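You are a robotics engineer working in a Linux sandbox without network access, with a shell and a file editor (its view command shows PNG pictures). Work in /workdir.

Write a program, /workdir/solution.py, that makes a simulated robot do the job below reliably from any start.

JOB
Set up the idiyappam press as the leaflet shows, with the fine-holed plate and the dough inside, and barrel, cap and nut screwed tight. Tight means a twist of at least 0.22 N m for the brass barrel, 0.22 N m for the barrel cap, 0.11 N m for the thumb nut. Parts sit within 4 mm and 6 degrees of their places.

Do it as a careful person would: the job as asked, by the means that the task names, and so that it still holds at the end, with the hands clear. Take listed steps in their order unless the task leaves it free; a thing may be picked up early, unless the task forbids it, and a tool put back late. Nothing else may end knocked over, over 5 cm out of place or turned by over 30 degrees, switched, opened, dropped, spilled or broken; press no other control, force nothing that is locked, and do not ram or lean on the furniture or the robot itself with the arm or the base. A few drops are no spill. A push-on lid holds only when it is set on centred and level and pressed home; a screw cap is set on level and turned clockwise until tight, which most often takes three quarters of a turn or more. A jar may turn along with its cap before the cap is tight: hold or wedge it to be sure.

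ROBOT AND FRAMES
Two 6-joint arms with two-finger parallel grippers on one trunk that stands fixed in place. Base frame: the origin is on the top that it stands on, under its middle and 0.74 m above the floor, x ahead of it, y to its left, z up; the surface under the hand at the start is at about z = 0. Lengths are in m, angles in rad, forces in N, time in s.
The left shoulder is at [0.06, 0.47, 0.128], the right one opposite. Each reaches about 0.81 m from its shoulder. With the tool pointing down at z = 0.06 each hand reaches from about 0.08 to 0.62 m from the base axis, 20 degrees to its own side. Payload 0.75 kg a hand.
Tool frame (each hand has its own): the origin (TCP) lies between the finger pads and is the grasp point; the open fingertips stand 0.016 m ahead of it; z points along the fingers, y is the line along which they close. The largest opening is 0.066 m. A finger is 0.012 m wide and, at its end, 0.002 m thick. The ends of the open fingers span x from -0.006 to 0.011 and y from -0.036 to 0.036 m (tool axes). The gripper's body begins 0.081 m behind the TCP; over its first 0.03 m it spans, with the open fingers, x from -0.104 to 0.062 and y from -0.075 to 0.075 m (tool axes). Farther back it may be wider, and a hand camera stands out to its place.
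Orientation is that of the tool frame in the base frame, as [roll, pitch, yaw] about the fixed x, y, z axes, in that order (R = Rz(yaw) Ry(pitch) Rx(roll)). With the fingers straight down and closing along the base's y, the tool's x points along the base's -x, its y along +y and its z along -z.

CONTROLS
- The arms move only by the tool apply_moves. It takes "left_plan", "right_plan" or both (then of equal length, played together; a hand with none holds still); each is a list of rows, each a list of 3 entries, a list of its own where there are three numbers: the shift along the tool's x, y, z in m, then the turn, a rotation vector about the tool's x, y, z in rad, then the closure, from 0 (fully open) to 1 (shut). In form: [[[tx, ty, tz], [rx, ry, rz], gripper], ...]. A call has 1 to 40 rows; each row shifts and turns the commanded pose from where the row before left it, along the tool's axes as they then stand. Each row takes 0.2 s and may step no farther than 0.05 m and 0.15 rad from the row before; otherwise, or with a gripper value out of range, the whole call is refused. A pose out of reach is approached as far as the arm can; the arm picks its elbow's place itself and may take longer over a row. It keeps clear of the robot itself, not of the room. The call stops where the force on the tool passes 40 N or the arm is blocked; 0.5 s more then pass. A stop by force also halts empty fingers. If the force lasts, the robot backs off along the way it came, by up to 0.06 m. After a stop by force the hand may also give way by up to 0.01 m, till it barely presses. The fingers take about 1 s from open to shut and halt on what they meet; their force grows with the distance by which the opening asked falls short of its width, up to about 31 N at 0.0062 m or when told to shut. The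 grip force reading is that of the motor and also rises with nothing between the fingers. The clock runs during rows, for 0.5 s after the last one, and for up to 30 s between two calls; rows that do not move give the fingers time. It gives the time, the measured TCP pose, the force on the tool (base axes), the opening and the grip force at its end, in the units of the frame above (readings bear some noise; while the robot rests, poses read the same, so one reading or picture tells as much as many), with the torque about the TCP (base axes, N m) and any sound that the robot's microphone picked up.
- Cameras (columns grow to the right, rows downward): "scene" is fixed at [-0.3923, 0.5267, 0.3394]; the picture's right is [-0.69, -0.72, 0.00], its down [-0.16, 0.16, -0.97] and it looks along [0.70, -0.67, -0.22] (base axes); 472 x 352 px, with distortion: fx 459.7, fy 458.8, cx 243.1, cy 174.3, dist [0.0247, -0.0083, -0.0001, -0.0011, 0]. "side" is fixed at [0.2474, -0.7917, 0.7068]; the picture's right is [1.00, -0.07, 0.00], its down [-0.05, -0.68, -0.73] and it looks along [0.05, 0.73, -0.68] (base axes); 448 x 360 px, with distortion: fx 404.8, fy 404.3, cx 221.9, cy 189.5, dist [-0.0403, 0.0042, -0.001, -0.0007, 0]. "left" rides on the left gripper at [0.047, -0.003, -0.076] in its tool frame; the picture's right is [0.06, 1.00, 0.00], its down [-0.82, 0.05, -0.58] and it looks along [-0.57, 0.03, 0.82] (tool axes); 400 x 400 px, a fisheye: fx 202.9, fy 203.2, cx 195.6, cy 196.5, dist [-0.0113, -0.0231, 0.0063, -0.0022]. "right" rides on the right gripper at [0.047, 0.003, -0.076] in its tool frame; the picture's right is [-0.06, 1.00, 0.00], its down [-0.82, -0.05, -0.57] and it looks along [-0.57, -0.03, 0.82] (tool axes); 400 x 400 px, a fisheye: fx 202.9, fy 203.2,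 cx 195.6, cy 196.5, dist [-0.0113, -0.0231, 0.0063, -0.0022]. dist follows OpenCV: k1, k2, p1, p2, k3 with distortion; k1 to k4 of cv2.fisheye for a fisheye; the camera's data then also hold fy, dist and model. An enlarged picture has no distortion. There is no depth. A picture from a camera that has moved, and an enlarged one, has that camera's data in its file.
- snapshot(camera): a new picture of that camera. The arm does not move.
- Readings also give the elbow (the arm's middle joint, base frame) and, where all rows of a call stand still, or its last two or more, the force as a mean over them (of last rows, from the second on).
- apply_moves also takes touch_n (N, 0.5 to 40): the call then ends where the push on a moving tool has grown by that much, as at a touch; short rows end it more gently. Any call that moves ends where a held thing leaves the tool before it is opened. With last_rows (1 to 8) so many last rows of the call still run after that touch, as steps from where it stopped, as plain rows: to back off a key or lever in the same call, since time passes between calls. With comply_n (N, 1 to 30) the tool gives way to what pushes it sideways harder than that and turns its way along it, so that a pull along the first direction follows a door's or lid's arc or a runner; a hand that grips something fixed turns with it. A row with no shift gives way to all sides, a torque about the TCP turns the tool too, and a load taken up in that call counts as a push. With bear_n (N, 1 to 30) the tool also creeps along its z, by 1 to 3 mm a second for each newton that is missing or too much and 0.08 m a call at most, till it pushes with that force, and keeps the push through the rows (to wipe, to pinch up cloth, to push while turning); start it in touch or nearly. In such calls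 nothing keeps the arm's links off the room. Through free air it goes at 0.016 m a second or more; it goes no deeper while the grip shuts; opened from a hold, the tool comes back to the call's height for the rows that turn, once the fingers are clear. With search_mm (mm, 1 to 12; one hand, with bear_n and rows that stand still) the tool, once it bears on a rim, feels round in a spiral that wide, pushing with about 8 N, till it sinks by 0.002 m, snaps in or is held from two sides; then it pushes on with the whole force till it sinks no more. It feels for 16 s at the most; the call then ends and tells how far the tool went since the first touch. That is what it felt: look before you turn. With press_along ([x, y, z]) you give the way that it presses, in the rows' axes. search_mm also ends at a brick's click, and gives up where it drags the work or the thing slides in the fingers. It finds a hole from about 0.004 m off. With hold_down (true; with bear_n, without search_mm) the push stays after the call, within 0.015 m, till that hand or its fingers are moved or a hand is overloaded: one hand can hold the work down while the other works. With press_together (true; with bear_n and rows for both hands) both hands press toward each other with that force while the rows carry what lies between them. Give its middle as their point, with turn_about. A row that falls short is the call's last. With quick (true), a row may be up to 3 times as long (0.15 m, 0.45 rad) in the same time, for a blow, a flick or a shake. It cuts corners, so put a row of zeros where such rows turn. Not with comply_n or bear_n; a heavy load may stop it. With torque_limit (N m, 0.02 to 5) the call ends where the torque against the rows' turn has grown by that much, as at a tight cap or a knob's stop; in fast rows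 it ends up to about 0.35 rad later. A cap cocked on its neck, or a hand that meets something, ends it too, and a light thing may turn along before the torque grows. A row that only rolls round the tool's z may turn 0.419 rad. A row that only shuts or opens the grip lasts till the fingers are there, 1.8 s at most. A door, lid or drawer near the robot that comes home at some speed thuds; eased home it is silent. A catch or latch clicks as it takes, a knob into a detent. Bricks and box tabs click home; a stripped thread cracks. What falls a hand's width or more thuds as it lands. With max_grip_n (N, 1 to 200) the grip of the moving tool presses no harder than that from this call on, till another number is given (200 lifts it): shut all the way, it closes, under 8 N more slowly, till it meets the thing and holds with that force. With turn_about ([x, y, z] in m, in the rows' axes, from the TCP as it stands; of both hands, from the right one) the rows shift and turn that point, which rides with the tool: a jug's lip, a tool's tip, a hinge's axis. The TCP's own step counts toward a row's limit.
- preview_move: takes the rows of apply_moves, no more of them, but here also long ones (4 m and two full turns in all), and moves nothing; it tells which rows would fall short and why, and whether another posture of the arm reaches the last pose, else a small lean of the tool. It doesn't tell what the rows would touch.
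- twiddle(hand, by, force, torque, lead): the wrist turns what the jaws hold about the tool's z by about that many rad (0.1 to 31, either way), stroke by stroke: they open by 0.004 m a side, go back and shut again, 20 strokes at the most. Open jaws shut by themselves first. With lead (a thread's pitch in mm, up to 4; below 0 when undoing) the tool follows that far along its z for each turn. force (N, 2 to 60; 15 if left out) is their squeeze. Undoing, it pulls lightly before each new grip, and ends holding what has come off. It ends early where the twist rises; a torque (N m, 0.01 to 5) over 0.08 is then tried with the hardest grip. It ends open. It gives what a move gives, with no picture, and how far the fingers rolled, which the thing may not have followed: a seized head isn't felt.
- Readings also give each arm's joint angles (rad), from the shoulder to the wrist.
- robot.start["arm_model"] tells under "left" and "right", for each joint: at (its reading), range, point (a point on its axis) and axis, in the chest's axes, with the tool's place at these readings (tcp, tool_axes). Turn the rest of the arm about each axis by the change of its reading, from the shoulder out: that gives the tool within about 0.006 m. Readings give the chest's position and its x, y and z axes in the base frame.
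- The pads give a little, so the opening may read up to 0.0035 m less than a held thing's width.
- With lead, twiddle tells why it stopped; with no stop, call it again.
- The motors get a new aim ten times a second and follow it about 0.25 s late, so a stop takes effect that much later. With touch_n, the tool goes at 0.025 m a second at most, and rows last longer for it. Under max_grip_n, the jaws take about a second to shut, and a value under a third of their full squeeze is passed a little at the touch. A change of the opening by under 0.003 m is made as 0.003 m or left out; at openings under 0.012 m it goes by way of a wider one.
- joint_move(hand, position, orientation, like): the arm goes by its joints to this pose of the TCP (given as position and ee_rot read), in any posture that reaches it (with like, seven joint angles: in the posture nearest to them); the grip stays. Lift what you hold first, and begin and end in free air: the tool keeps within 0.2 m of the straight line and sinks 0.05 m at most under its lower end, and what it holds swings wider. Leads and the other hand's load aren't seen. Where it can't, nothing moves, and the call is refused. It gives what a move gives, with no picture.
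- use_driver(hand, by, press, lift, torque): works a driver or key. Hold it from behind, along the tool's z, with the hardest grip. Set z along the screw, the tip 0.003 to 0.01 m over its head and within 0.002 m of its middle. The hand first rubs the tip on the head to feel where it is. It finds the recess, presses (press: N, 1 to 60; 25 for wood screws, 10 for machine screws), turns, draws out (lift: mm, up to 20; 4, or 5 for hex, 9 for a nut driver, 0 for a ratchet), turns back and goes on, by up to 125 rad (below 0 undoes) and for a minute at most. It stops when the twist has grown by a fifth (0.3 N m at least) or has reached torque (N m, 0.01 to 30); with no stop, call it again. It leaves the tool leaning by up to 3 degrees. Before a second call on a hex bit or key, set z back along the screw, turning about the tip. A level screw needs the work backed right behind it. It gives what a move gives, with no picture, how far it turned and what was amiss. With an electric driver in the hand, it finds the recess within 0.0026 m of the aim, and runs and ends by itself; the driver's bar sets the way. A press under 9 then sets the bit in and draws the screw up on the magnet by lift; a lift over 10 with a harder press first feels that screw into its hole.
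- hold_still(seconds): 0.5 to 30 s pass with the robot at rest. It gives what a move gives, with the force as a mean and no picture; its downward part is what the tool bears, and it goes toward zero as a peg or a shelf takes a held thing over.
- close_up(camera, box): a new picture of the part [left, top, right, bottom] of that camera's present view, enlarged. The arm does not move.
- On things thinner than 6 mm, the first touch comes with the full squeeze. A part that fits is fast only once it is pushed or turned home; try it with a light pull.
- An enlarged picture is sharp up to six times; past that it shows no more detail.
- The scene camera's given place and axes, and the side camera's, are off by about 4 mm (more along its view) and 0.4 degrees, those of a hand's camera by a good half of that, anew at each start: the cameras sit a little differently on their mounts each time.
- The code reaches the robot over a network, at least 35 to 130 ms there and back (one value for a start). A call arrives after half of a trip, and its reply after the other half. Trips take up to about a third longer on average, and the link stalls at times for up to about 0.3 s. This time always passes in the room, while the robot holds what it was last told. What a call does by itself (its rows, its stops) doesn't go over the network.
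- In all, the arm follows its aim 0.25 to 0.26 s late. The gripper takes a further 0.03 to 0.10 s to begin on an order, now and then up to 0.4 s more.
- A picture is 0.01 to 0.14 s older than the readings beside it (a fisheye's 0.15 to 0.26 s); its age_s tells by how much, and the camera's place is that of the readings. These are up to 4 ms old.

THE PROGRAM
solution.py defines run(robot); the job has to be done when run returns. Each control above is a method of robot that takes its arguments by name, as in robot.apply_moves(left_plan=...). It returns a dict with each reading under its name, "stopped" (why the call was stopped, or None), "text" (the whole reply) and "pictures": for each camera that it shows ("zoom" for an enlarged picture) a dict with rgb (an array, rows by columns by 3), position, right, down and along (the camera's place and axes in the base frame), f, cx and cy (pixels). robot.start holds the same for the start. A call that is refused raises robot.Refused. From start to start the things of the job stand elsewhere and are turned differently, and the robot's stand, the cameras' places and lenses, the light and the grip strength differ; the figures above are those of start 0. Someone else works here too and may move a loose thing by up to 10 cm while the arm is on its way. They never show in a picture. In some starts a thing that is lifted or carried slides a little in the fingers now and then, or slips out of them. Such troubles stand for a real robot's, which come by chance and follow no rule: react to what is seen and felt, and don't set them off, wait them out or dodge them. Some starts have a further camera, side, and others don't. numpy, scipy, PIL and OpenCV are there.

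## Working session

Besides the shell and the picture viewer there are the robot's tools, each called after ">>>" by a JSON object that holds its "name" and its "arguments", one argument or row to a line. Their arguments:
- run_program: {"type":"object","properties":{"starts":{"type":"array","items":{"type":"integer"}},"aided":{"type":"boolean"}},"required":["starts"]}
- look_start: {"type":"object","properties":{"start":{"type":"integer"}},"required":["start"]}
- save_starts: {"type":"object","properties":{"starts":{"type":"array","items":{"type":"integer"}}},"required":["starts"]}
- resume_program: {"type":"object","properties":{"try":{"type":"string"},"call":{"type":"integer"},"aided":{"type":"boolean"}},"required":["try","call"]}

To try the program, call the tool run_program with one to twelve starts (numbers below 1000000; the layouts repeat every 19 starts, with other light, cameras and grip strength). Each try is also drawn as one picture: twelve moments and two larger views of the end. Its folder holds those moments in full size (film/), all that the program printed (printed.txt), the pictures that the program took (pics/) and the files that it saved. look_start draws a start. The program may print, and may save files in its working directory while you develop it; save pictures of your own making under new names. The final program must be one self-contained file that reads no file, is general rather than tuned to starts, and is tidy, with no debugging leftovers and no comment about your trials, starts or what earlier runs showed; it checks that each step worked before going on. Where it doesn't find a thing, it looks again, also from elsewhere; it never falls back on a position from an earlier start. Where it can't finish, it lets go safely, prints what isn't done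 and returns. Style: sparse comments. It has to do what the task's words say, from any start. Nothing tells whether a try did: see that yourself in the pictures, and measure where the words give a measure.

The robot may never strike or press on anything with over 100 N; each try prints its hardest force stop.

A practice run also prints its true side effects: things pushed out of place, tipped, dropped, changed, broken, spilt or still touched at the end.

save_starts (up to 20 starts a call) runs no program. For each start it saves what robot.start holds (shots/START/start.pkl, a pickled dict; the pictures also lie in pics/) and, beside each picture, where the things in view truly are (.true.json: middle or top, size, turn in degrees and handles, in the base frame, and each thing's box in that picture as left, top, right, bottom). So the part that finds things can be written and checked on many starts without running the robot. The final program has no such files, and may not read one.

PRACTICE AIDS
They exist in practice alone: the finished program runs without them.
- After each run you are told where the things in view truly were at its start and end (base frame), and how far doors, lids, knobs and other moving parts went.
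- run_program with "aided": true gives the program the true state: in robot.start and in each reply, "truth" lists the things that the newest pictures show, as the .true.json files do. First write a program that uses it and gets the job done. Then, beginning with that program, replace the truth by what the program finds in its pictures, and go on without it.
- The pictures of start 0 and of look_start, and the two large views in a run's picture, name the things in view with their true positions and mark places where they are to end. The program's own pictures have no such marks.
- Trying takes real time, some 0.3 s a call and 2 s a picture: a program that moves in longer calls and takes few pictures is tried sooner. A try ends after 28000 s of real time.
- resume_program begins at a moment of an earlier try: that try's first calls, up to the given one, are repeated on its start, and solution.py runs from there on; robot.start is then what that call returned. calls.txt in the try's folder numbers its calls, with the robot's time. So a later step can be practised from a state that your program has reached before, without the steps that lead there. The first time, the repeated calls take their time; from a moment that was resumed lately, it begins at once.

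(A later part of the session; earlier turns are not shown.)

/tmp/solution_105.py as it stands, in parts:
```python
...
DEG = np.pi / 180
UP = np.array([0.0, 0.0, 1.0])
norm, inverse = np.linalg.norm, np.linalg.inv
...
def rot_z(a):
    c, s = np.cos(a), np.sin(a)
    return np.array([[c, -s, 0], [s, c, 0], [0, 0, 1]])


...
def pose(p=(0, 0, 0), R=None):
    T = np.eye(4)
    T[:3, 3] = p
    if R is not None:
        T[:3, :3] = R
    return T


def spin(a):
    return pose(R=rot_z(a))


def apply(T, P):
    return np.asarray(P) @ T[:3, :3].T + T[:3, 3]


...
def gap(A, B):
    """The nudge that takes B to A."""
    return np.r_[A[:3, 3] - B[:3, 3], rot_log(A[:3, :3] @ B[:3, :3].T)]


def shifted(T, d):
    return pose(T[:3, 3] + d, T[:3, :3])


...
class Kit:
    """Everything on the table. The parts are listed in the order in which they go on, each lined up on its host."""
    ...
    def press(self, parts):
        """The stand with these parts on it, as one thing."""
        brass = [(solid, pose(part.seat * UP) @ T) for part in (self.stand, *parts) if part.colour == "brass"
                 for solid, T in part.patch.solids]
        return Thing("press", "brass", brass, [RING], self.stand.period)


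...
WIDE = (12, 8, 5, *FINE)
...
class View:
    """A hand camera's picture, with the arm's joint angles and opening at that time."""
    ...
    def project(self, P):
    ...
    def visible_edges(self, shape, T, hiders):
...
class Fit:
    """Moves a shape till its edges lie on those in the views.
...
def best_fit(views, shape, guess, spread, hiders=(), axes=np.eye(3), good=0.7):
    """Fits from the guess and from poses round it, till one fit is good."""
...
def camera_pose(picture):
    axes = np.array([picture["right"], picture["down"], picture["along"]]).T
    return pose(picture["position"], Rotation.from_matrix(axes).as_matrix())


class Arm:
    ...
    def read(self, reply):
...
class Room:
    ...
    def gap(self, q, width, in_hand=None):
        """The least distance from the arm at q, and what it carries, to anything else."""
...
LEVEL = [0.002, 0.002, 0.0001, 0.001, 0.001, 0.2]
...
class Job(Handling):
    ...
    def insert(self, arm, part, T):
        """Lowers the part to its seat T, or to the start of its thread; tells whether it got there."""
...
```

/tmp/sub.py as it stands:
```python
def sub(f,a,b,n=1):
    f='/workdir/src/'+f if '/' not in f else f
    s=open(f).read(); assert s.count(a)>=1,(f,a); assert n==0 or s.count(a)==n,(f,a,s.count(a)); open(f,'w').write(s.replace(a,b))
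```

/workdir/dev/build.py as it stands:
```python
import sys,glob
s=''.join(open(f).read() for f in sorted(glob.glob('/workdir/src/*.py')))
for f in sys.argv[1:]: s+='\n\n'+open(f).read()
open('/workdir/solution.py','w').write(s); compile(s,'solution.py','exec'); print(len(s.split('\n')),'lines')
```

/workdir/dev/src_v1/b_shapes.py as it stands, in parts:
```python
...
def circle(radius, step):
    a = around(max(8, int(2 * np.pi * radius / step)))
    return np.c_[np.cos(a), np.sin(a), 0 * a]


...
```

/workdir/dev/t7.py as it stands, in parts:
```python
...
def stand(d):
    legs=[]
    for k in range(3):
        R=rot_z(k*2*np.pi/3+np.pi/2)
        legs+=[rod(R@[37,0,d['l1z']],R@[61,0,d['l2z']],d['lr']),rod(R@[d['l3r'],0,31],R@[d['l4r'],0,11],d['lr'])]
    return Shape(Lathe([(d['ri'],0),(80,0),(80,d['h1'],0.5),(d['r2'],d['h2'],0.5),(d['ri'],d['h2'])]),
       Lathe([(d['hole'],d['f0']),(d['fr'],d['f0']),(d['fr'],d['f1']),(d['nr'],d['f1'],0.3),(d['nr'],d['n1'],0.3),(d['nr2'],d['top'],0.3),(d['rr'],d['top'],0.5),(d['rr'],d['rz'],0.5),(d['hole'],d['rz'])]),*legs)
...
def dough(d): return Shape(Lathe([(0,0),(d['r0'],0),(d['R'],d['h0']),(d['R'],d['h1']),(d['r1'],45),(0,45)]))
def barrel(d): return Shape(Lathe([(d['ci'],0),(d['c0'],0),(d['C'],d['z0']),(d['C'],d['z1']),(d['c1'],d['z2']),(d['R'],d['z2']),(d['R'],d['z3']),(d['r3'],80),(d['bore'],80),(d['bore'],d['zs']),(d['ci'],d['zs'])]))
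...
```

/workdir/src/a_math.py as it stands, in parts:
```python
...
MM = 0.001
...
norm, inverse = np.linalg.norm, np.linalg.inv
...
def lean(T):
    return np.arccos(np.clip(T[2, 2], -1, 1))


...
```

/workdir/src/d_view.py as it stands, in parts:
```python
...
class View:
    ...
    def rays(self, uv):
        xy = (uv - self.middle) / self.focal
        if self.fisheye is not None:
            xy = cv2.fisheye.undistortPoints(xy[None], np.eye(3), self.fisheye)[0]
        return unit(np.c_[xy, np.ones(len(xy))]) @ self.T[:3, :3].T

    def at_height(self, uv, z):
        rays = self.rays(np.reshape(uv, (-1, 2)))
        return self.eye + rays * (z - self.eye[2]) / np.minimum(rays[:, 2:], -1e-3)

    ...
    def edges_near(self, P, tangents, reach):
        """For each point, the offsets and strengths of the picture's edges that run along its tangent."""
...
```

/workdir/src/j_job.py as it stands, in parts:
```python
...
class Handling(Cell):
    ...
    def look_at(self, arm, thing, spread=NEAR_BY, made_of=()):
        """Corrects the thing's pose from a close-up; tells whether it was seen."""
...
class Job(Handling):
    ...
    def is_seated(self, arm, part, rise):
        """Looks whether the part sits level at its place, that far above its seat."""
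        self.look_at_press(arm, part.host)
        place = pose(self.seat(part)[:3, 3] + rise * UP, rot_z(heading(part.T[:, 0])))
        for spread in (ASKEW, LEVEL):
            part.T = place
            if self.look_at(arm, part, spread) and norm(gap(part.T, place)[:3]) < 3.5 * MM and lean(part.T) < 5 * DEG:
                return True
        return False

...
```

```bash
cd /workdir && cat > /tmp/dq.py <<'EOF'
import sys,json,cv2,numpy as np
sys.path.insert(0,'/workdir')
exec(open(sys.argv[1] if len(sys.argv)>1 else '/tmp/solution_105.py').read())
np.set_printoptions(suppress=True,precision=2,linewidth=200)
MOUNT=pose((0.047,0,-0.076),np.array([[0,1,0],[-0.82,0,-0.572],[-0.572,0,0.82]]).T)
class FA:
    def __init__(s,T): s.q=None; s.width=0.06; s.mount=MOUNT; s.T=T
    def tool_at(s,q): return s.T@inverse(MOUNT)
def load(f):
    p=json.load(open(f[:-4]+'.json')); p['rgb']=cv2.imread(f)[:,:,::-1].copy(); return View(p,FA(camera_pose(p)))
K=Kit(); SC=np.array([1e3]*3+[57.3]*3)
def press_in(v,xy,yaw):
    K.stand.T=pose((*xy,0),rot_z(yaw*DEG)); K.barrel.T=shifted(K.stand.T,K.barrel.seat*UP)
    P=K.press([K.barrel]); best=None
    for dx in(-0.012,0,0.012):
        for dy in(-0.012,0,0.012):
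            for a in (0,np.pi/3):
                f=Fit([v],P.shape,shifted(K.stand.T@spin(a),np.array([dx,dy,0])),[0.02,0.02,0.01,0.05,0.05,0.3],blurs=(20,)+WIDE)
                if best is None or f.quality>best.quality: best=f
            if best.quality>0.85: return best
    return best
def overlay(v,items):
    im=v.rgb[:,:,::-1].copy()
    for i,(shape,T,h) in enumerate(items):
        X=v.visible_edges(shape,T,h)[0]
        for u in v.project(apply(T,X)).round().astype(int): im[u[1],u[0]]=(255,0,255); im[u[1],u[0]+1]=(255,255,0)
    return im
if __name__=='__main__':
    d='runs/106_start1012/pics/'; v=load(d+'289_zoom.png'); f=press_in(v,(0.206,0.024),115); S=f.T; print('press',f.quality,S[:3,3])
    ims=[]
    for n in(291,293):
        v=load(d+f'{n}_zoom.png'); hid=[(K.stand.shape,S),(K.barrel.shape,S@pose(K.barrel.seat*UP))]
        place=S@pose(K.dough.seat*UP)
        for name,sp in(('ASKEW',[0.003,0.003,0.004,0.06,0.06,0.2]),('LEVEL',LEVEL)):
            g=best_fit([v],K.dough.shape,place,sp,hid); print(n,name,round(g.quality,2),gap(g.T,place)*SC)
            ims.append(overlay(v,[(K.dough.shape,g.T,hid)]))
    cv2.imwrite('/tmp/dq.png',np.hstack(ims[:2]))
EOF
python3 /tmp/dq.py; grep -n "def edges" -A32 src/b_shapes.py | head -90
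```

```text
press 0.5168186304661032 [ 0.22  0.04 -0.01]
291 ASKEW 0.7 [-1.3  -0.54 -4.91  1.4  -0.84  0.18]
291 LEVEL 0.53 [-2.08 -2.59 -0.01  0.   -0.   -2.4 ]
293 ASKEW 0.7 [-1.26 -0.51 -4.74  1.49 -0.94  0.15]
293 LEVEL 0.54 [-2.04 -2.63 -0.01 -0.   -0.   -3.5 ]
29:    def edges(self, eye, step):
30-        out = []
31-        corner = unit(self.N + np.roll(self.N, 1, 0))
32-        for (r, z), (nr, nz), w in zip(self.P, corner, self.weight):
33-            if w > 0:
34-                e = circle(r, step)
35-                out.append((r * e + z * UP, np.cross(UP, e), nr * e + nz * UP, np.full(len(e), w)))
36-        for (r, z), (dr, dz), (nr, nz) in zip(self.P, self.D, self.N):
37-            k = (r * nr - nz * (eye[2] - z)) / (nr * np.hypot(eye[0], eye[1]) + 1e-12)
38-            if nr > 0.2 and abs(k) < 1 and abs(dz) > 2 * MM:
39-                for a in heading(eye) + np.arccos(k) * np.array([-1, 1]):
40-                    e = np.array([np.cos(a), np.sin(a), 0])
41-                    out.append(segment(r * e + z * UP, (r + dr) * e + (z + dz) * UP, nr * e + nz * UP, step))
42-        return out
43-
44-    def hit(self, O, V):
45-        """How far along each ray O + t V it first meets the surface."""
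46-        first = np.full(len(O), np.inf)
47-        a0, b0, c0 = (V[:, :2] ** 2).sum(1), (O[:, :2] * V[:, :2]).sum(1), (O[:, :2] ** 2).sum(1)
48-        for (r, z), (dr, dz) in zip(self.P, self.D):
49-            if abs(dz) < 1e-7:
50-                t = (z - O[:, 2]) / (V[:, 2] + 1e-15)
51-                rr = c0 + t * (2 * b0 + t * a0)
52-                ok = (t > 0) & (rr >= min(r, r + dr) ** 2) & (rr <= max(r, r + dr) ** 2)
53-                first = np.where(ok, np.minimum(first, t), first)
54-            elif r > 0 or dr > 0:
55-                u, v = r + dr / dz * (O[:, 2] - z), dr / dz * V[:, 2]
56-                a, b, c = a0 - v * v + 1e-15, b0 - u * v, c0 - u * u
57-                disc = b * b - a * c
58-                for t in (-b + np.sqrt(np.maximum(disc, 0)) * np.array([[-1], [1]])) / a:
59-                    s = (O[:, 2] + t * V[:, 2] - z) / dz
60-                    first = np.where((disc > 0) & (t > 0) & (s >= 0) & (s <= 1), np.minimum(first, t), first)
61-        return first
--
74:    def edges(self, eye, step):
75-        out = []
76-        boxes = [(self.low, self.high, 1, step)]
77-        if self.hole:
78-            h = self.hole / 2
79-            boxes.append((np.array([-h, -h, self.low[2]]), np.array([h, h, self.high[2]]), -1, step / 2))
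80-        for low, high, side, ds in boxes:
81-            for axis in range(3):
82-                for signs in itertools.product((-1, 1), repeat=2):
83-                    n = np.insert(np.array(signs, float), axis, 0)
84-                    a, b = np.where(n > 0, high, low), np.where(n < 0, low, high)
85-                    out.append(segment(a, b, unit(n * [side, side, 1]), ds))
86-        return out
87-
88-    def hit(self, O, V):
89-        V = np.where(np.abs(V) < 1e-9, 1e-9, V)
90-        a, b = (self.low - O) / V, (self.high - O) / V
91-        enter, leave = np.maximum(np.minimum(a, b).max(1), 0), np.maximum(a, b).min(1)
92-        ok = leave > enter
93-        if self.hole:
94-            ends = [np.abs((O + t[:, None] * V)[:, :2]).max(1) < self.hole / 2 for t in (enter, leave)]
95-            ok &= ~(ends[0] & ends[1])
96-        return np.where(ok, enter, np.inf)
97-
98-
99-class Wire:
100-    """Bare edges from corner to corner."""
101-
102-    def __init__(self, corners):
103-        self.corners = np.array(corners) * MM
104-
105-    def surface(self, step):
106-        return self.corners
--
108:    def edges(self, eye, step):
109-        return [segment(a, b, UP, step) for a, b in zip(self.corners, self.corners[1:])]
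110-
111-    def hit(self, O, V):
112-        return np.full(len(O), np.inf)
113-
114-
115-def rod(a, b, radius):
116-    a, b = np.array(a, float), np.array(b, float)
117-    length = norm(b - a)
118-    return Lathe([(0, 0), (radius, 0, 0), (radius, length, 0), (0, length)]), pose(a * MM, swing(UP, unit(b - a)))
119-
120-
121-class Shape:
122-    """Solids, each alone or paired with its pose in the shape's frame."""
123-
124-    def __init__(self, *solids, grain=9):
125-        self.solids = [s if isinstance(s, tuple) else (s, np.eye(4)) for s in solids]
126-        self.pieces = [apply(T, solid.surface(grain * MM)) for solid, T in self.solids]
127-        self.points = np.concatenate(self.pieces)
128-        self.middle = (self.points.min(0) + self.points.max(0)) / 2
129-        self.radius = norm(self.points - self.middle, axis=1).max() + 2 * MM
```

View /tmp/dq.png

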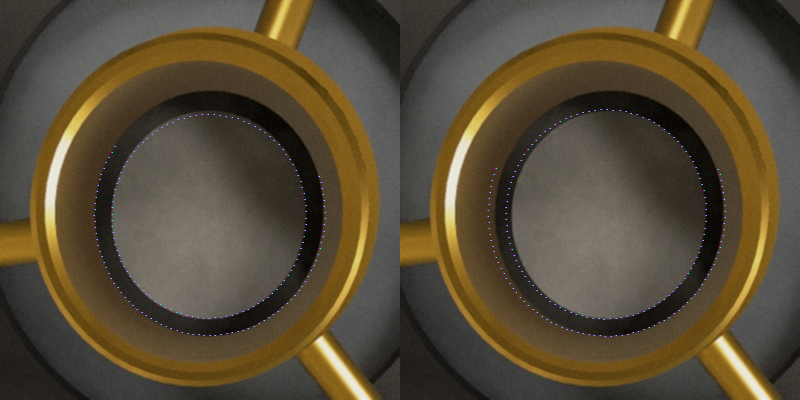

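```bash
cd /workdir && cat > /tmp/dq2.py <<'EOF'
import sys,glob,os; sys.argv=sys.argv[:1]
exec(open('/tmp/dq.py').read().split("if __name__")[0])
from multiprocessing import Pool
def scan(d):
    fs=sorted(glob.glob(d+'/pics/*_zoom.json'),key=lambda f:int(os.path.basename(f).split('_')[0])); out=[]
    ps=[json.load(open(f)) for f in fs]
    for i in range(len(fs)-2):
        if not all(ps[i+k]['position']==ps[i]['position'] for k in(1,2)): continue
        if i and ps[i-1]['position']==ps[i]['position']: continue
        im=cv2.imread(fs[i+2][:-5]+'.png'); h,w=im.shape[:2]; c=cv2.cvtColor(im[int(h*.42):int(h*.58),int(w*.42):int(w*.58)],cv2.COLOR_BGR2HSV)
        if np.percentile(c[...,1],90)<90 and 0.25<ps[i]['position'][2]<0.33 and ps[i+2]['f']>700:
            n=3
            while i+n<len(fs) and ps[i+n]['position']==ps[i]['position']: n+=1
            out.append([f[:-5]+'.png' for f in fs[i:i+n]]); break
    if not out: return None
    F=out[0]; v=load(F[0]); c=v.at_height(v.size/2*1.0,0.04)[0]
    K.stand.T=np.eye(4); K.barrel.T=pose(K.barrel.seat*UP); P=K.press([K.barrel]); best=None
    v1=load(F[1]); c=v1.at_height(v1.size/2*1.0,0.10)[0]
    b=max((Fit([v1],K.barrel.shape,pose((c[0],c[1],0.06+dz)),[0.02,0.02,0.02,0.1,0.1,0.3],blurs=(20,)+WIDE) for dz in(-0.01,0,0.01)),key=quality)
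    S0=b.T@pose(-0.06*UP)
    f=max((Fit([v],P.shape,S0@spin(a),[0.02,0.02,0.02,0.1,0.1,0.3],blurs=WIDE) for a in np.arange(8)*15*DEG),key=quality); S=f.T
    v=load(F[2]); hid=[(K.stand.shape,S),(K.barrel.shape,S@pose(K.barrel.seat*UP))]; place=S@pose(K.dough.seat*UP); s=f'{d[5:]} n{len(F)} press {f.quality:.2f}'
    for name,sp in(('A',[0.003,0.003,0.004,0.06,0.06,0.2]),('L',LEVEL)):
        g=best_fit([v],K.dough.shape,place,sp,hid,axes=S[:3,:3]); e=gap(inverse(S)@g.T,inverse(S)@place)*SC; s+=f' | {name} q{g.quality:.2f} {e[:3].round(1)} tilt {norm(e[3:5]):.1f}'
    pickle.dump((F,S),open('/tmp/dq_'+d[5:]+'.pkl','wb'))
    return s
import pickle
if __name__=='__main__':
    ds=sorted(glob.glob('runs/106_*')+glob.glob('runs/105_*')+glob.glob('runs/09[789]_*'))
    with Pool(os.cpu_count()) as p:
        for s in p.map(scan,ds):
            if s: print(s)
EOF
nproc; time OMP_NUM_THREADS=1 OPENBLAS_NUM_THREADS=1 timeout 250 python3 /tmp/dq2.py
```

```text
2
097_start212 n3 press 0.69 | A q0.82 [ 1.3  0.7 -0.9] tilt 1.0 | L q0.78 [ 1.7  0.4 -0. ] tilt 0.0
097_start223 n3 press 0.33 | A q0.47 [-3.4  2.   3.9] tilt 2.0 | L q0.39 [-4.1  2.2  0. ] tilt 0.0
098_start226 n3 press 0.70 | A q0.82 [ 0.9  0.6 -1.8] tilt 0.5 | L q0.66 [ 0.9  0.5 -0.1] tilt 0.0
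098_start232 n3 press 0.68 | A q0.85 [-0.5 -0.  -0.8] tilt 0.7 | L q0.81 [-0.2 -0.1 -0. ] tilt 0.0
099_start239 n3 press 0.30 | A q0.70 [-4.2 -2.9 -0.5] tilt 2.9 | L q0.65 [-2.1 -3.5  0.1] tilt 0.0
106_start1011 n3 press 0.69 | A q0.85 [-0.7 -0.7 -1.2] tilt 0.6 | L q0.78 [-0.5 -1.  -0. ] tilt 0.0
real	0m12.881s
user	0m15.987s
sys	0m0.638s
```

```bash
cd /workdir && sed -i "s/ps\[i+k\]\['position'\]==ps\[i\]\['position'\]/same(ps[i+k],ps[i])/; s/ps\[i-1\]\['position'\]==ps\[i\]\['position'\]/same(ps[i-1],ps[i])/; s/ps\[i+n\]\['position'\]==ps\[i\]\['position'\]/same(ps[i+n],ps[i])/; s/0.25<ps\[i\]\['position'\]\[2\]<0.33/0.2<ps[i]['position'][2]<0.35/; s/,90)<90/,80)<110/" /tmp/dq2.py && sed -i "s/^def scan(d):/same=lambda a,b:norm(np.subtract(a['position'],b['position']))<0.0015\ndef scan(d):/" /tmp/dq2.py && time OMP_NUM_THREADS=1 OPENBLAS_NUM_THREADS=1 timeout 200 python3 /tmp/dq2.py | cut -c5-
```

```text
start212 n3 press 0.69 | A q0.82 [ 1.3  0.7 -0.9] tilt 1.0 | L q0.78 [ 1.7  0.4 -0. ] tilt 0.0
start213 n3 press 0.68 | A q0.84 [-0.4 -0.1 -1.1] tilt 0.7 | L q0.79 [-0.4 -0.5 -0. ] tilt 0.0
start214 n3 press 0.66 | A q0.86 [-0.3  0.6 -1.2] tilt 0.2 | L q0.79 [-0.4  0.7 -0.1] tilt 0.0
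start216 n3 press 0.68 | A q0.86 [ 1.3  0.4 -1.2] tilt 0.3 | L q0.79 [ 1.6  0.5 -0.1] tilt 0.0
start217 n3 press 0.68 | A q0.83 [ 0.2  0.3 -0.4] tilt 1.2 | L q0.79 [ 0.9  0.6 -0. ] tilt 0.0
start218 n3 press 0.72 | A q0.84 [ 0.   0.1 -1.2] tilt 0.5 | L q0.78 [-0. -0. -0.] tilt 0.0
start220 n3 press 0.66 | A q0.85 [ 1.1 -0.2 -1.2] tilt 0.5 | L q0.79 [ 1.4 -0.3 -0.1] tilt 0.0
start221 n3 press 0.69 | A q0.85 [ 0.4  0.  -0.5] tilt 0.8 | L q0.82 [-0.1  0.2 -0. ] tilt 0.0
start223 n3 press 0.66 | A q0.82 [-0.6  0.8 -0.8] tilt 0.7 | L q0.79 [-0.8  0.4 -0. ] tilt 0.0
start224 n3 press 0.70 | A q0.86 [-1.1  0.3 -1.4] tilt 0.3 | L q0.77 [-1.3  0.4 -0.1] tilt 0.0
start226 n3 press 0.70 | A q0.82 [ 0.9  0.6 -1.8] tilt 0.5 | L q0.66 [ 0.9  0.5 -0.1] tilt 0.0
start229 n3 press 0.70 | A q0.84 [-1.1  1.  -0.6] tilt 0.5 | L q0.84 [-1.3  1.2 -0. ] tilt 0.0
start230 n3 press 0.32 | A q0.83 [ 4.9  4.7 -0.7] tilt 5.4 | L q0.59 [ 2.   1.9 -0.1] tilt 0.0
start231 n3 press 0.67 | A q0.84 [-1.2  0.9 -0.8] tilt 0.2 | L q0.82 [-1.3  1.1 -0. ] tilt 0.0
start232 n3 press 0.68 | A q0.85 [-0.5 -0.  -0.8] tilt 0.7 | L q0.81 [-0.2 -0.1 -0. ] tilt 0.0
start234 n3 press 0.70 | A q0.85 [ 0.3 -0.7 -0.5] tilt 0.7 | L q0.83 [-0.1 -0.7 -0. ] tilt 0.0
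start235 n3 press 0.69 | A q0.86 [-0.8  0.8 -2.3] tilt 0.3 | L q0.49 [-0.8  1.  -0.1] tilt 0.0
start237 n3 press 0.72 | A q0.85 [-0.7  0.3 -1.9] tilt 0.7 | L q0.73 [-1.5  1.  -0.1] tilt 0.0
start238 n3 press 0.29 | A q0.82 [-1.   0.5  1.2] tilt 0.4 | L q0.78 [-0.7  0.9  0. ] tilt 0.0
start239 n3 press 0.69 | A q0.86 [ 1.4  0.2 -1.1] tilt 0.3 | L q0.82 [ 1.6  0.1 -0. ] tilt 0.0
start240 n3 press 0.36 | A q0.84 [ 5.2 -1.4 -1.1] tilt 5.1 | L q0.58 [ 2.   0.5 -0.1] tilt 0.0
start242 n3 press 0.66 | A q0.85 [-0.3 -0.2 -1.1] tilt 0.7 | L q0.79 [-0.8 -0.3 -0. ] tilt 0.0
start243 n3 press 0.67 | A q0.85 [ 0.5 -0.8 -1.5] tilt 0.1 | L q0.73 [ 0.6 -0.8 -0.1] tilt 0.0
start245 n3 press 0.66 | A q0.84 [ 0.4 -0.3 -0.5] tilt 0.8 | L q0.82 [ 0.  -0.5 -0. ] tilt 0.0
start248 n3 press 0.66 | A q0.83 [-0.   0.8 -0.9] tilt 0.5 | L q0.80 [-0.2  0.7 -0. ] tilt 0.0
start249 n3 press 0.70 | A q0.85 [-0.1  0.5 -1. ] tilt 0.8 | L q0.79 [-0.4  0.2 -0. ] tilt 0.0
start250 n3 press 0.69 | A q0.79 [ 0.2 -1.4 -0.5] tilt 0.6 | L q0.77 [ 0.4 -1.6 -0. ] tilt 0.0
start251 n3 press 0.69 | A q0.84 [ 0.5  0.1 -0.7] tilt 0.7 | L q0.81 [ 0.8 -0.1 -0. ] tilt 0.0
start252 n3 press 0.68 | A q0.85 [ 0.6  0.7 -1.4] tilt 0.3 | L q0.77 [ 0.7  0.9 -0.1] tilt 0.0
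start254 n3 press 0.68 | A q0.86 [-0.1 -0.4 -1.5] tilt 0.1 | L q0.77 [-0.1 -0.5 -0.1] tilt 0.0
start255 n3 press 0.70 | A q0.85 [-0.9  0.1 -1.1] tilt 0.5 | L q0.80 [-0.9 -0.1 -0. ] tilt 0.0
start256 n3 press 0.67 | A q0.82 [-0.8  0.8 -0.4] tilt 0.6 | L q0.81 [-0.6  0.5 -0. ] tilt 0.0
start257 n3 press 0.37 | A q0.70 [ 1.7  1.2 -8.5] tilt 1.6 | L q0.65 [ 1.8 -0.2  0. ] tilt 0.0
start258 n3 press 0.69 | A q0.83 [ 1.2  1.4 -2.1] tilt 0.3 | L q0.62 [ 1.   1.9 -0.1] tilt 0.0
start259 n3 press 0.31 | A q0.83 [ 5.9 -3.8 -0.2] tilt 5.5 | L q0.62 [ 2.2 -1.8 -0.1] tilt 0.0
start1002 n3 press 0.66 | A q0.84 [-0.7  0.9 -0.8] tilt 0.5 | L q0.81 [-0.5  0.8 -0. ] tilt 0.0
start1003 n3 press 0.70 | A q0.86 [ 0.7  0.4 -1. ] tilt 0.5 | L q0.82 [ 1.   0.5 -0. ] tilt 0.0
start1005 n3 press 0.68 | A q0.84 [ 0.7  0.2 -0.4] tilt 0.7 | L q0.82 [ 0.4 -0.1 -0. ] tilt 0.0
start1008 n3 press 0.68 | A q0.81 [-1.   0.3 -0.8] tilt 0.6 | L q0.77 [-1.4  0.4 -0. ] tilt 0.0
start1009 n3 press 0.62 | A q0.82 [ 0.8  1.3 -0.4] tilt 0.8 | L q0.80 [ 0.5  0.9 -0. ] tilt 0.0
start1010 n3 press 0.63 | A q0.84 [ 0.5  0.5 -0.7] tilt 0.8 | L q0.80 [ 0.8  0.3 -0. ] tilt 0.0
start1011 n3 press 0.69 | A q0.85 [-0.7 -0.7 -1.2] tilt 0.6 | L q0.78 [-0.5 -1.  -0. ] tilt 0.0
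start1012 n4 press 0.62 | A q0.71 [ 1.2 -0.  -3.4] tilt 0.2 | L q0.53 [ 1.6  0.3 -0. ] tilt 0.0
real	1m5.548s
user	1m55.907s
sys	0m2.525s
```

```bash
cd /workdir && cat > /tmp/dq3.py <<'EOF'
import sys,glob,os,pickle; sys.argv=sys.argv[:1]
exec(open('/tmp/dq.py').read().split("if __name__")[0])
def oval(v,S):
    hid=[(K.stand.shape,S),(K.barrel.shape,S@pose(K.barrel.seat*UP))]; place=S@pose(K.dough.seat*UP)
    g=best_fit([v],K.dough.shape,place,[0.003,0.003,0.004,0.06,0.06,0.2],hid,axes=S[:3,:3])
    e=circle(0.0161,0.001); P=apply(g.T,0.0161*e+0.045*UP)
    uv,across,off,st=v.edges_near(P,np.cross(UP,e)@g.T[:3,:3].T,8)
    k=np.argmax(st*np.exp(-0.5*(off/5)**2),1); i=np.arange(len(k)); ok=st[i,k]>0.4
    uv=(uv+across*off[i,k][:,None])[ok]; r=v.rays(uv); Si=inverse(S); o=apply(Si,v.eye); r=r@S[:3,:3]
    X=(o+r*(0.121-o[2])/r[:,2:])[:,:2]*1e3
    return np.round(cv2.fitEllipse(X.astype(np.float32))[1],1)
for t in('106_start1012','098_start235','105_start258','099_start237','106_start1005'):
    F,S=pickle.load(open(f'/tmp/dq_{t}.pkl','rb'))
    print(t,[(os.path.basename(f)[:3],oval(load(f),S).tolist()) for f in F])
v=load('runs/106_start1012/pics/321_zoom.png'); c=v.at_height(v.size/2*1.0,0.10)[0]
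b=max((Fit([v],K.barrel.shape,pose((c[0],c[1],0.06+dz)),[0.02,0.02,0.02,0.1,0.1,0.3],blurs=(20,)+WIDE) for dz in(-0.01,0,0.01)),key=quality)
print('321',b.quality,oval(v,b.T@pose(-0.06*UP)))
EOF
python3 /tmp/dq3.py; grep -n -E "^(2[4-9][0-9]|30[0-9]|31[0-9]) " runs/106_start1012/calls.txt | awk '{print $1,$2,$4}' | cut -d: -f2 | tr '\n' ';' | cut -c1-1800
```

```text
106_start1012 [('289', [31.4, 32.2]), ('290', [31.3, 32.1]), ('291', [31.3, 32.1]), ('293', [31.3, 32.1])]
098_start235 [('288', [32.0, 32.0]), ('289', [31.9, 31.9]), ('290', [31.8, 31.8])]
105_start258 [('272', [31.6, 32.1]), ('273', [31.6, 32.0]), ('274', [31.6, 32.1])]
099_start237 [('281', [31.7, 32.4]), ('282', [31.8, 32.2]), ('283', [31.8, 32.1])]
106_start1005 [('256', [32.1, 32.2]), ('257', [32.1, 32.1]), ('258', [32.1, 32.1])]
321 0.6589038055676725 [31.2 32. ]
240 384.5 apply_moves;241 385.8 apply_moves;242 386.8 apply_moves;243 388.2 apply_moves;244 389.0 apply_moves;245 390.3 apply_moves;246 391.5 apply_moves;247 392.7 apply_moves;248 393.9 apply_moves;249 395.3 apply_moves;250 396.5 apply_moves;251 397.7 apply_moves;252 399.1 apply_moves;253 400.5 apply_moves;254 402.4 apply_moves;255 402.5 close_up;256 404.6 close_up;257 404.9 close_up;258 405.1 close_up;259 406.8 apply_moves;260 407.6 apply_moves;261 411.1 apply_moves;262 411.2 snapshot;263 413.7 apply_moves;264 413.8 snapshot;265 420.7 apply_moves;266 420.8 snapshot;267 423.1 apply_moves;268 423.2 snapshot;269 430.1 apply_moves;270 431.0 joint_move;271 432.8 apply_moves;272 432.9 snapshot;273 435.4 apply_moves;274 435.6 snapshot;275 442.5 apply_moves;276 442.6 snapshot;277 444.9 apply_moves;278 445.0 snapshot;279 457.6 apply_moves;280 461.3 apply_moves;281 461.4 close_up;282 464.6 apply_moves;283 467.4 apply_moves;284 467.6 close_up;285 469.2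 apply_moves;286 470.0 apply_moves;287 473.3 apply_moves;288 473.4 snapshot;289 475.9 apply_moves;290 476.0 snapshot;291 482.9 apply_moves;292 483.1 snapshot;293 485.4 apply_moves;294 485.6 snapshot;295 492.5 apply_moves;296 494.3 apply_moves;297 494.4 snapshot;298 496.9 apply_moves;299 497.0 snapshot;300 503.9 apply_moves;301 504.0 snapshot;302 506.3 apply_moves;303 506.4 snapshot;304 518.5 apply_moves;305 522.1 apply_moves;306 522.2 close_up;307 523.7 close_up;308 524.9 close_up;309 525.1 close_up;310 528.9 apply_moves;311 530.1 apply_moves;312 533.3 apply_moves;313 533.5 close_up;314 535.3 apply_moves;315 535.4 close_up;316 537.0 apply_moves;317 537.1 close_up;318 538.8 apply_moves;319 540.5 apply_moves;
```

```bash
cd /workdir && python3 - <<'EOF'
import glob,pickle,re,numpy as np,os
rows=[]
for d in sorted(glob.glob('runs/09[0-6]_*')+glob.glob('runs/100_*')+glob.glob('runs/08[5-9]_*')):
    if not os.path.exists(d+'/log.pkl'): continue
    try: L=pickle.load(open(d+'/log.pkl','rb'))
    except Exception as e: continue
    for i,(n,k,r) in enumerate(L):
        if k.get('max_grip_n')==3:
            h='left' if 'left_plan' in k else 'right'; ws=[];gs=[]
            for n2,k2,r2 in L[i:i+60]:
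                if h+'_plan' in k2 and k2[h+'_plan'][0][2]<1: break
                if h+'_gripper_width' in r2: ws.append(r2[h+'_gripper_width']*1e3); gs.append(r2[h+'_grip_force'])
            rows.append(f"{d[5:]} w{ws[0]:.0f}/{min(ws):.0f} g{gs[0]:.1f}/{max(gs):.1f}")
print(len(rows)); print('; '.join(rows[-45:]))
EOF
grep -n "def fills" -B2 -A5 src/c_things.py; grep -n "def drop" -A6 src/c_things.py
```

```text
61
090_start26 w34/34 g2.0/2.7; 090_start26 w32/32 g9.1/9.1; 090_start27 w35/35 g1.1/1.1; 090_start27 w34/34 g2.0/2.7; 090_start28 w32/32 g4.0/4.4; 090_start30 w31/31 g1.6/3.4; 090_start30 w32/32 g12.9/12.9; 093_start29 w34/34 g0.9/2.6; 093_start29 w33/33 g8.0/8.0; 093_start29 w33/33 g1.3/3.1; 093_start29 w33/33 g0.5/4.0; 093_start32 w34/34 g2.1/2.1; 093_start32 w35/35 g1.9/2.1; 093_start32 w34/34 g1.8/2.5; 093_start32 w35/35 g1.7/2.2; 093_start33 w30/30 g9.9/9.9; 093_start33 w35/35 g1.6/2.0; 093_start34 w35/34 g3.0/3.0; 093_start34 w34/34 g2.3/2.3; 093_start34 w33/33 g1.8/2.5; 093_start34 w33/33 g0.1/3.1; 093_start35 w32/32 g7.7/7.7; 093_start35 w32/32 g0.8/4.1; 093_start35 w33/31 g13.5/13.5; 093_start37 w33/33 g3.1/3.3; 093_start37 w34/34 g1.9/2.3; 093_start37 w32/32 g1.1/4.4; 093_start37 w32/32 g0.5/4.4; 093_start41 w34/34 g1.7/2.1; 093_start41 w32/32 g2.3/3.6; 093_start41 w32/32 g10.3/10.3; 093_start41 w34/34 g1.7/2.6; 093_start43 w32/32 g0.5/4.7; 093_start43 w31/31 g9.6/9.6; 093_start43 w33/33 g3.3/3.6; 093_start43 w31/31 g3.3/4.8; 093_start47 w31/31 g0.2/4.5; 093_start47 w32/32 g1.7/4.1; 093_start47 w32/31 g13.1/13.1; 093_start47 w32/32 g9.4/9.4; 100_start213 w34/34 g0.7/2.7; 100_start222 w34/33 g7.7/7.7; 100_start236 w32/32 g0.4/4.5; 100_start241 w32/32 g12.4/12.4; 100_start247 w32/32 g10.7/10.7
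80-        return max(self.rim + 1.5 * MM - tips - self.seat, self.rise)
81-
82:    def fills(self, width):
83-        return -self.give < width - self.width < 2.5 * MM
84-
85-
86-class Kit:
87-    """Everything on the table. The parts are listed in the order in which they go on, each lined up on its host."""
77:    def drop(self, G):
78-        """How far above its seat the part is let go: on its thread, or so that the fingers stay off a rim."""
79-        tips = apply(G, FINGER_END)[:, 2].min()
80-        return max(self.rim + 1.5 * MM - tips - self.seat, self.rise)
81-
82-    def fills(self, width):
83-        return -self.give < width - self.width < 2.5 * MM
```

```bash
cd /workdir && grep -n "host" src/c_things.py && cat > /tmp/dq4.py <<'EOF'
import sys,glob,os,pickle; sys.argv=sys.argv[:1]
exec(open('/tmp/dq.py').read().split("if __name__")[0])
from multiprocessing import Pool
num=lambda f:int(os.path.basename(f).split('_')[0])
def scan(pk):
    F,S=pickle.load(open(pk,'rb')); d=os.path.dirname(F[0]); p0=np.array(json.load(open(F[0][:-4]+'.json'))['position'])
    fs=[f for f in sorted(glob.glob(d+'/*_zoom.png'),key=num) if num(f)<num(F[0])-20][::-1]; out=[]
    for f in fs[:22]:
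        p=json.load(open(f[:-4]+'.json'))
        if norm(np.subtract(p['position'],S[:3,3])[:2])>0.075 or p['position'][2]<0.24: continue
        im=cv2.imread(f); h,w=im.shape[:2]; c=cv2.cvtColor(im[int(h*.42):int(h*.58),int(w*.42):int(w*.58)],cv2.COLOR_BGR2HSV)
        if np.percentile(c[...,1],40)<120: continue
        v=load(f); b=Fit([v],K.barrel.shape,S@pose(0.06*UP),[0.01,0.01,0.01,0.05,0.05,0.3],blurs=(20,)+WIDE)
        if b.quality<0.55: continue
        S1=b.T@pose(-0.06*UP); hid=[(K.barrel.shape,b.T)]; place=S1@pose(K.dough.seat*UP)
        g=best_fit([v],K.dough.shape,place,[0.003,0.003,0.004,0.06,0.06,0.2],hid,axes=S1[:3,:3]); e=gap(inverse(S1)@g.T,inverse(S1)@place)*SC
        out.append(f'q{g.quality:.2f} xy{norm(e[:2]):.1f} z{e[2]:.1f} t{norm(e[3:5]):.0f}')
        if len(out)>1: break
    return pk[12:-4]+' '+' | '.join(out)
if __name__=='__main__':
    with Pool(2) as p:
        for s in p.map(scan,sorted(glob.glob('/tmp/dq_*.pkl'))[::2]): print(s)
EOF
time OMP_NUM_THREADS=1 OPENBLAS_NUM_THREADS=1 timeout 200 python3 /tmp/dq4.py
```

```text
65:        self.reach, self.sway, self.tilts, self.host = reach, sway, TILTS, None
87:    """Everything on the table. The parts are listed in the order in which they go on, each lined up on its host."""
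115:        for part, host in zip(self.parts, [self.stand] * 2 + [self.barrel] * 3 + [self.plunger, self.handle]):
116:            part.host = host
start212 q0.43 xy2.6 z2.3 t4 | q0.55 xy3.7 z-4.1 t3
start214 q0.42 xy5.1 z1.6 t3 | q0.52 xy5.1 z2.3 t3
start217 q0.45 xy2.1 z4.6 t5 | q0.48 xy3.9 z-4.7 t3
start220 q0.54 xy4.9 z1.8 t3 | q0.46 xy4.6 z-4.9 t4
start223 q0.39 xy3.4 z3.5 t3 | q0.48 xy3.6 z-6.8 t3
start226 q0.39 xy2.9 z4.2 t3 | q0.59 xy4.1 z-6.7 t3
start230 q0.35 xy1.1 z-0.2 t2
start232 q0.37 xy2.2 z3.3 t4 | q0.50 xy3.6 z-7.8 t3
start235 q0.48 xy4.4 z5.4 t4 | q0.54 xy4.8 z-6.2 t4
start238 q0.09 xy1.3 z0.0 t3 | q0.20 xy4.2 z0.3 t2
start240 
start243 q0.54 xy4.8 z0.3 t4 | q0.40 xy5.2 z2.3 t3
start248 q0.37 xy2.8 z2.8 t4 | q0.49 xy3.8 z-5.3 t3
start250 q0.43 xy3.9 z2.8 t2 | q0.20 xy2.5 z4.7 t2
start252 q0.39 xy4.6 z2.8 t3 | q0.49 xy4.8 z-3.9 t3
start255 q0.42 xy2.5 z4.5 t3 | q0.53 xy3.5 z-6.5 t4
start257 q0.20 xy3.6 z-0.5 t2 | q0.31 xy5.2 z-1.1 t1
start259 
start1003 q0.41 xy4.6 z2.4 t3 | q0.52 xy5.0 z1.1 t2
start1008 q0.40 xy2.5 z3.4 t3 | q0.51 xy2.8 z3.0 t3
start1010 q0.36 xy2.7 z2.5 t4 | q0.56 xy3.3 z-9.2 t3
start1012 q0.43 xy4.4 z5.7 t4 | q0.54 xy5.3 z3.3 t3
real	0m10.416s
user	0m18.040s
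sys	0m0.318s
```

```bash
cd /workdir && grep -n "^def gap" -A4 src/a_math.py && cat > /tmp/e21.py <<'EOF'
exec(open('/tmp/sub.py').read())
sub('j_job.py','''            if self.look_at(arm, part, spread) and norm(gap(part.T, place)[:3]) < 3.5 * MM and lean(part.T) < 5 * DEG:
                return True
''','''            seen, miss = self.look_at(arm, part, spread), gap(part.T, place)[:3]
            if part is self.kit.dough and miss[2] < 0:
                miss[2] /= 3  # a dented top looks smaller, and so lower
            if seen and norm(miss) < 3.5 * MM and lean(part.T) < 5 * DEG:
                return True
''')
EOF
python3 /tmp/e21.py && cp -r src /tmp/src_bak15 && python3 dev/build.py && python3 -m py_compile solution.py && awk 'length>120' solution.py | wc -l && cp solution.py /tmp/solution_107.py && diff /tmp/solution_105.py solution.py
```

```text
74:def gap(A, B):
75-    """The nudge that takes B to A."""
76-    return np.r_[A[:3, 3] - B[:3, 3], rot_log(A[:3, :3] @ B[:3, :3].T)]
77-
78-
2155 lines
0
1933c1933,1936
<             if self.look_at(arm, part, spread) and norm(gap(part.T, place)[:3]) < 3.5 * MM and lean(part.T) < 5 * DEG:
---
>             seen, miss = self.look_at(arm, part, spread), gap(part.T, place)[:3]
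>             if part is self.kit.dough and miss[2] < 0:
>                 miss[2] /= 3  # a dented top looks smaller, and so lower
>             if seen and norm(miss) < 3.5 * MM and lean(part.T) < 5 * DEG:
```

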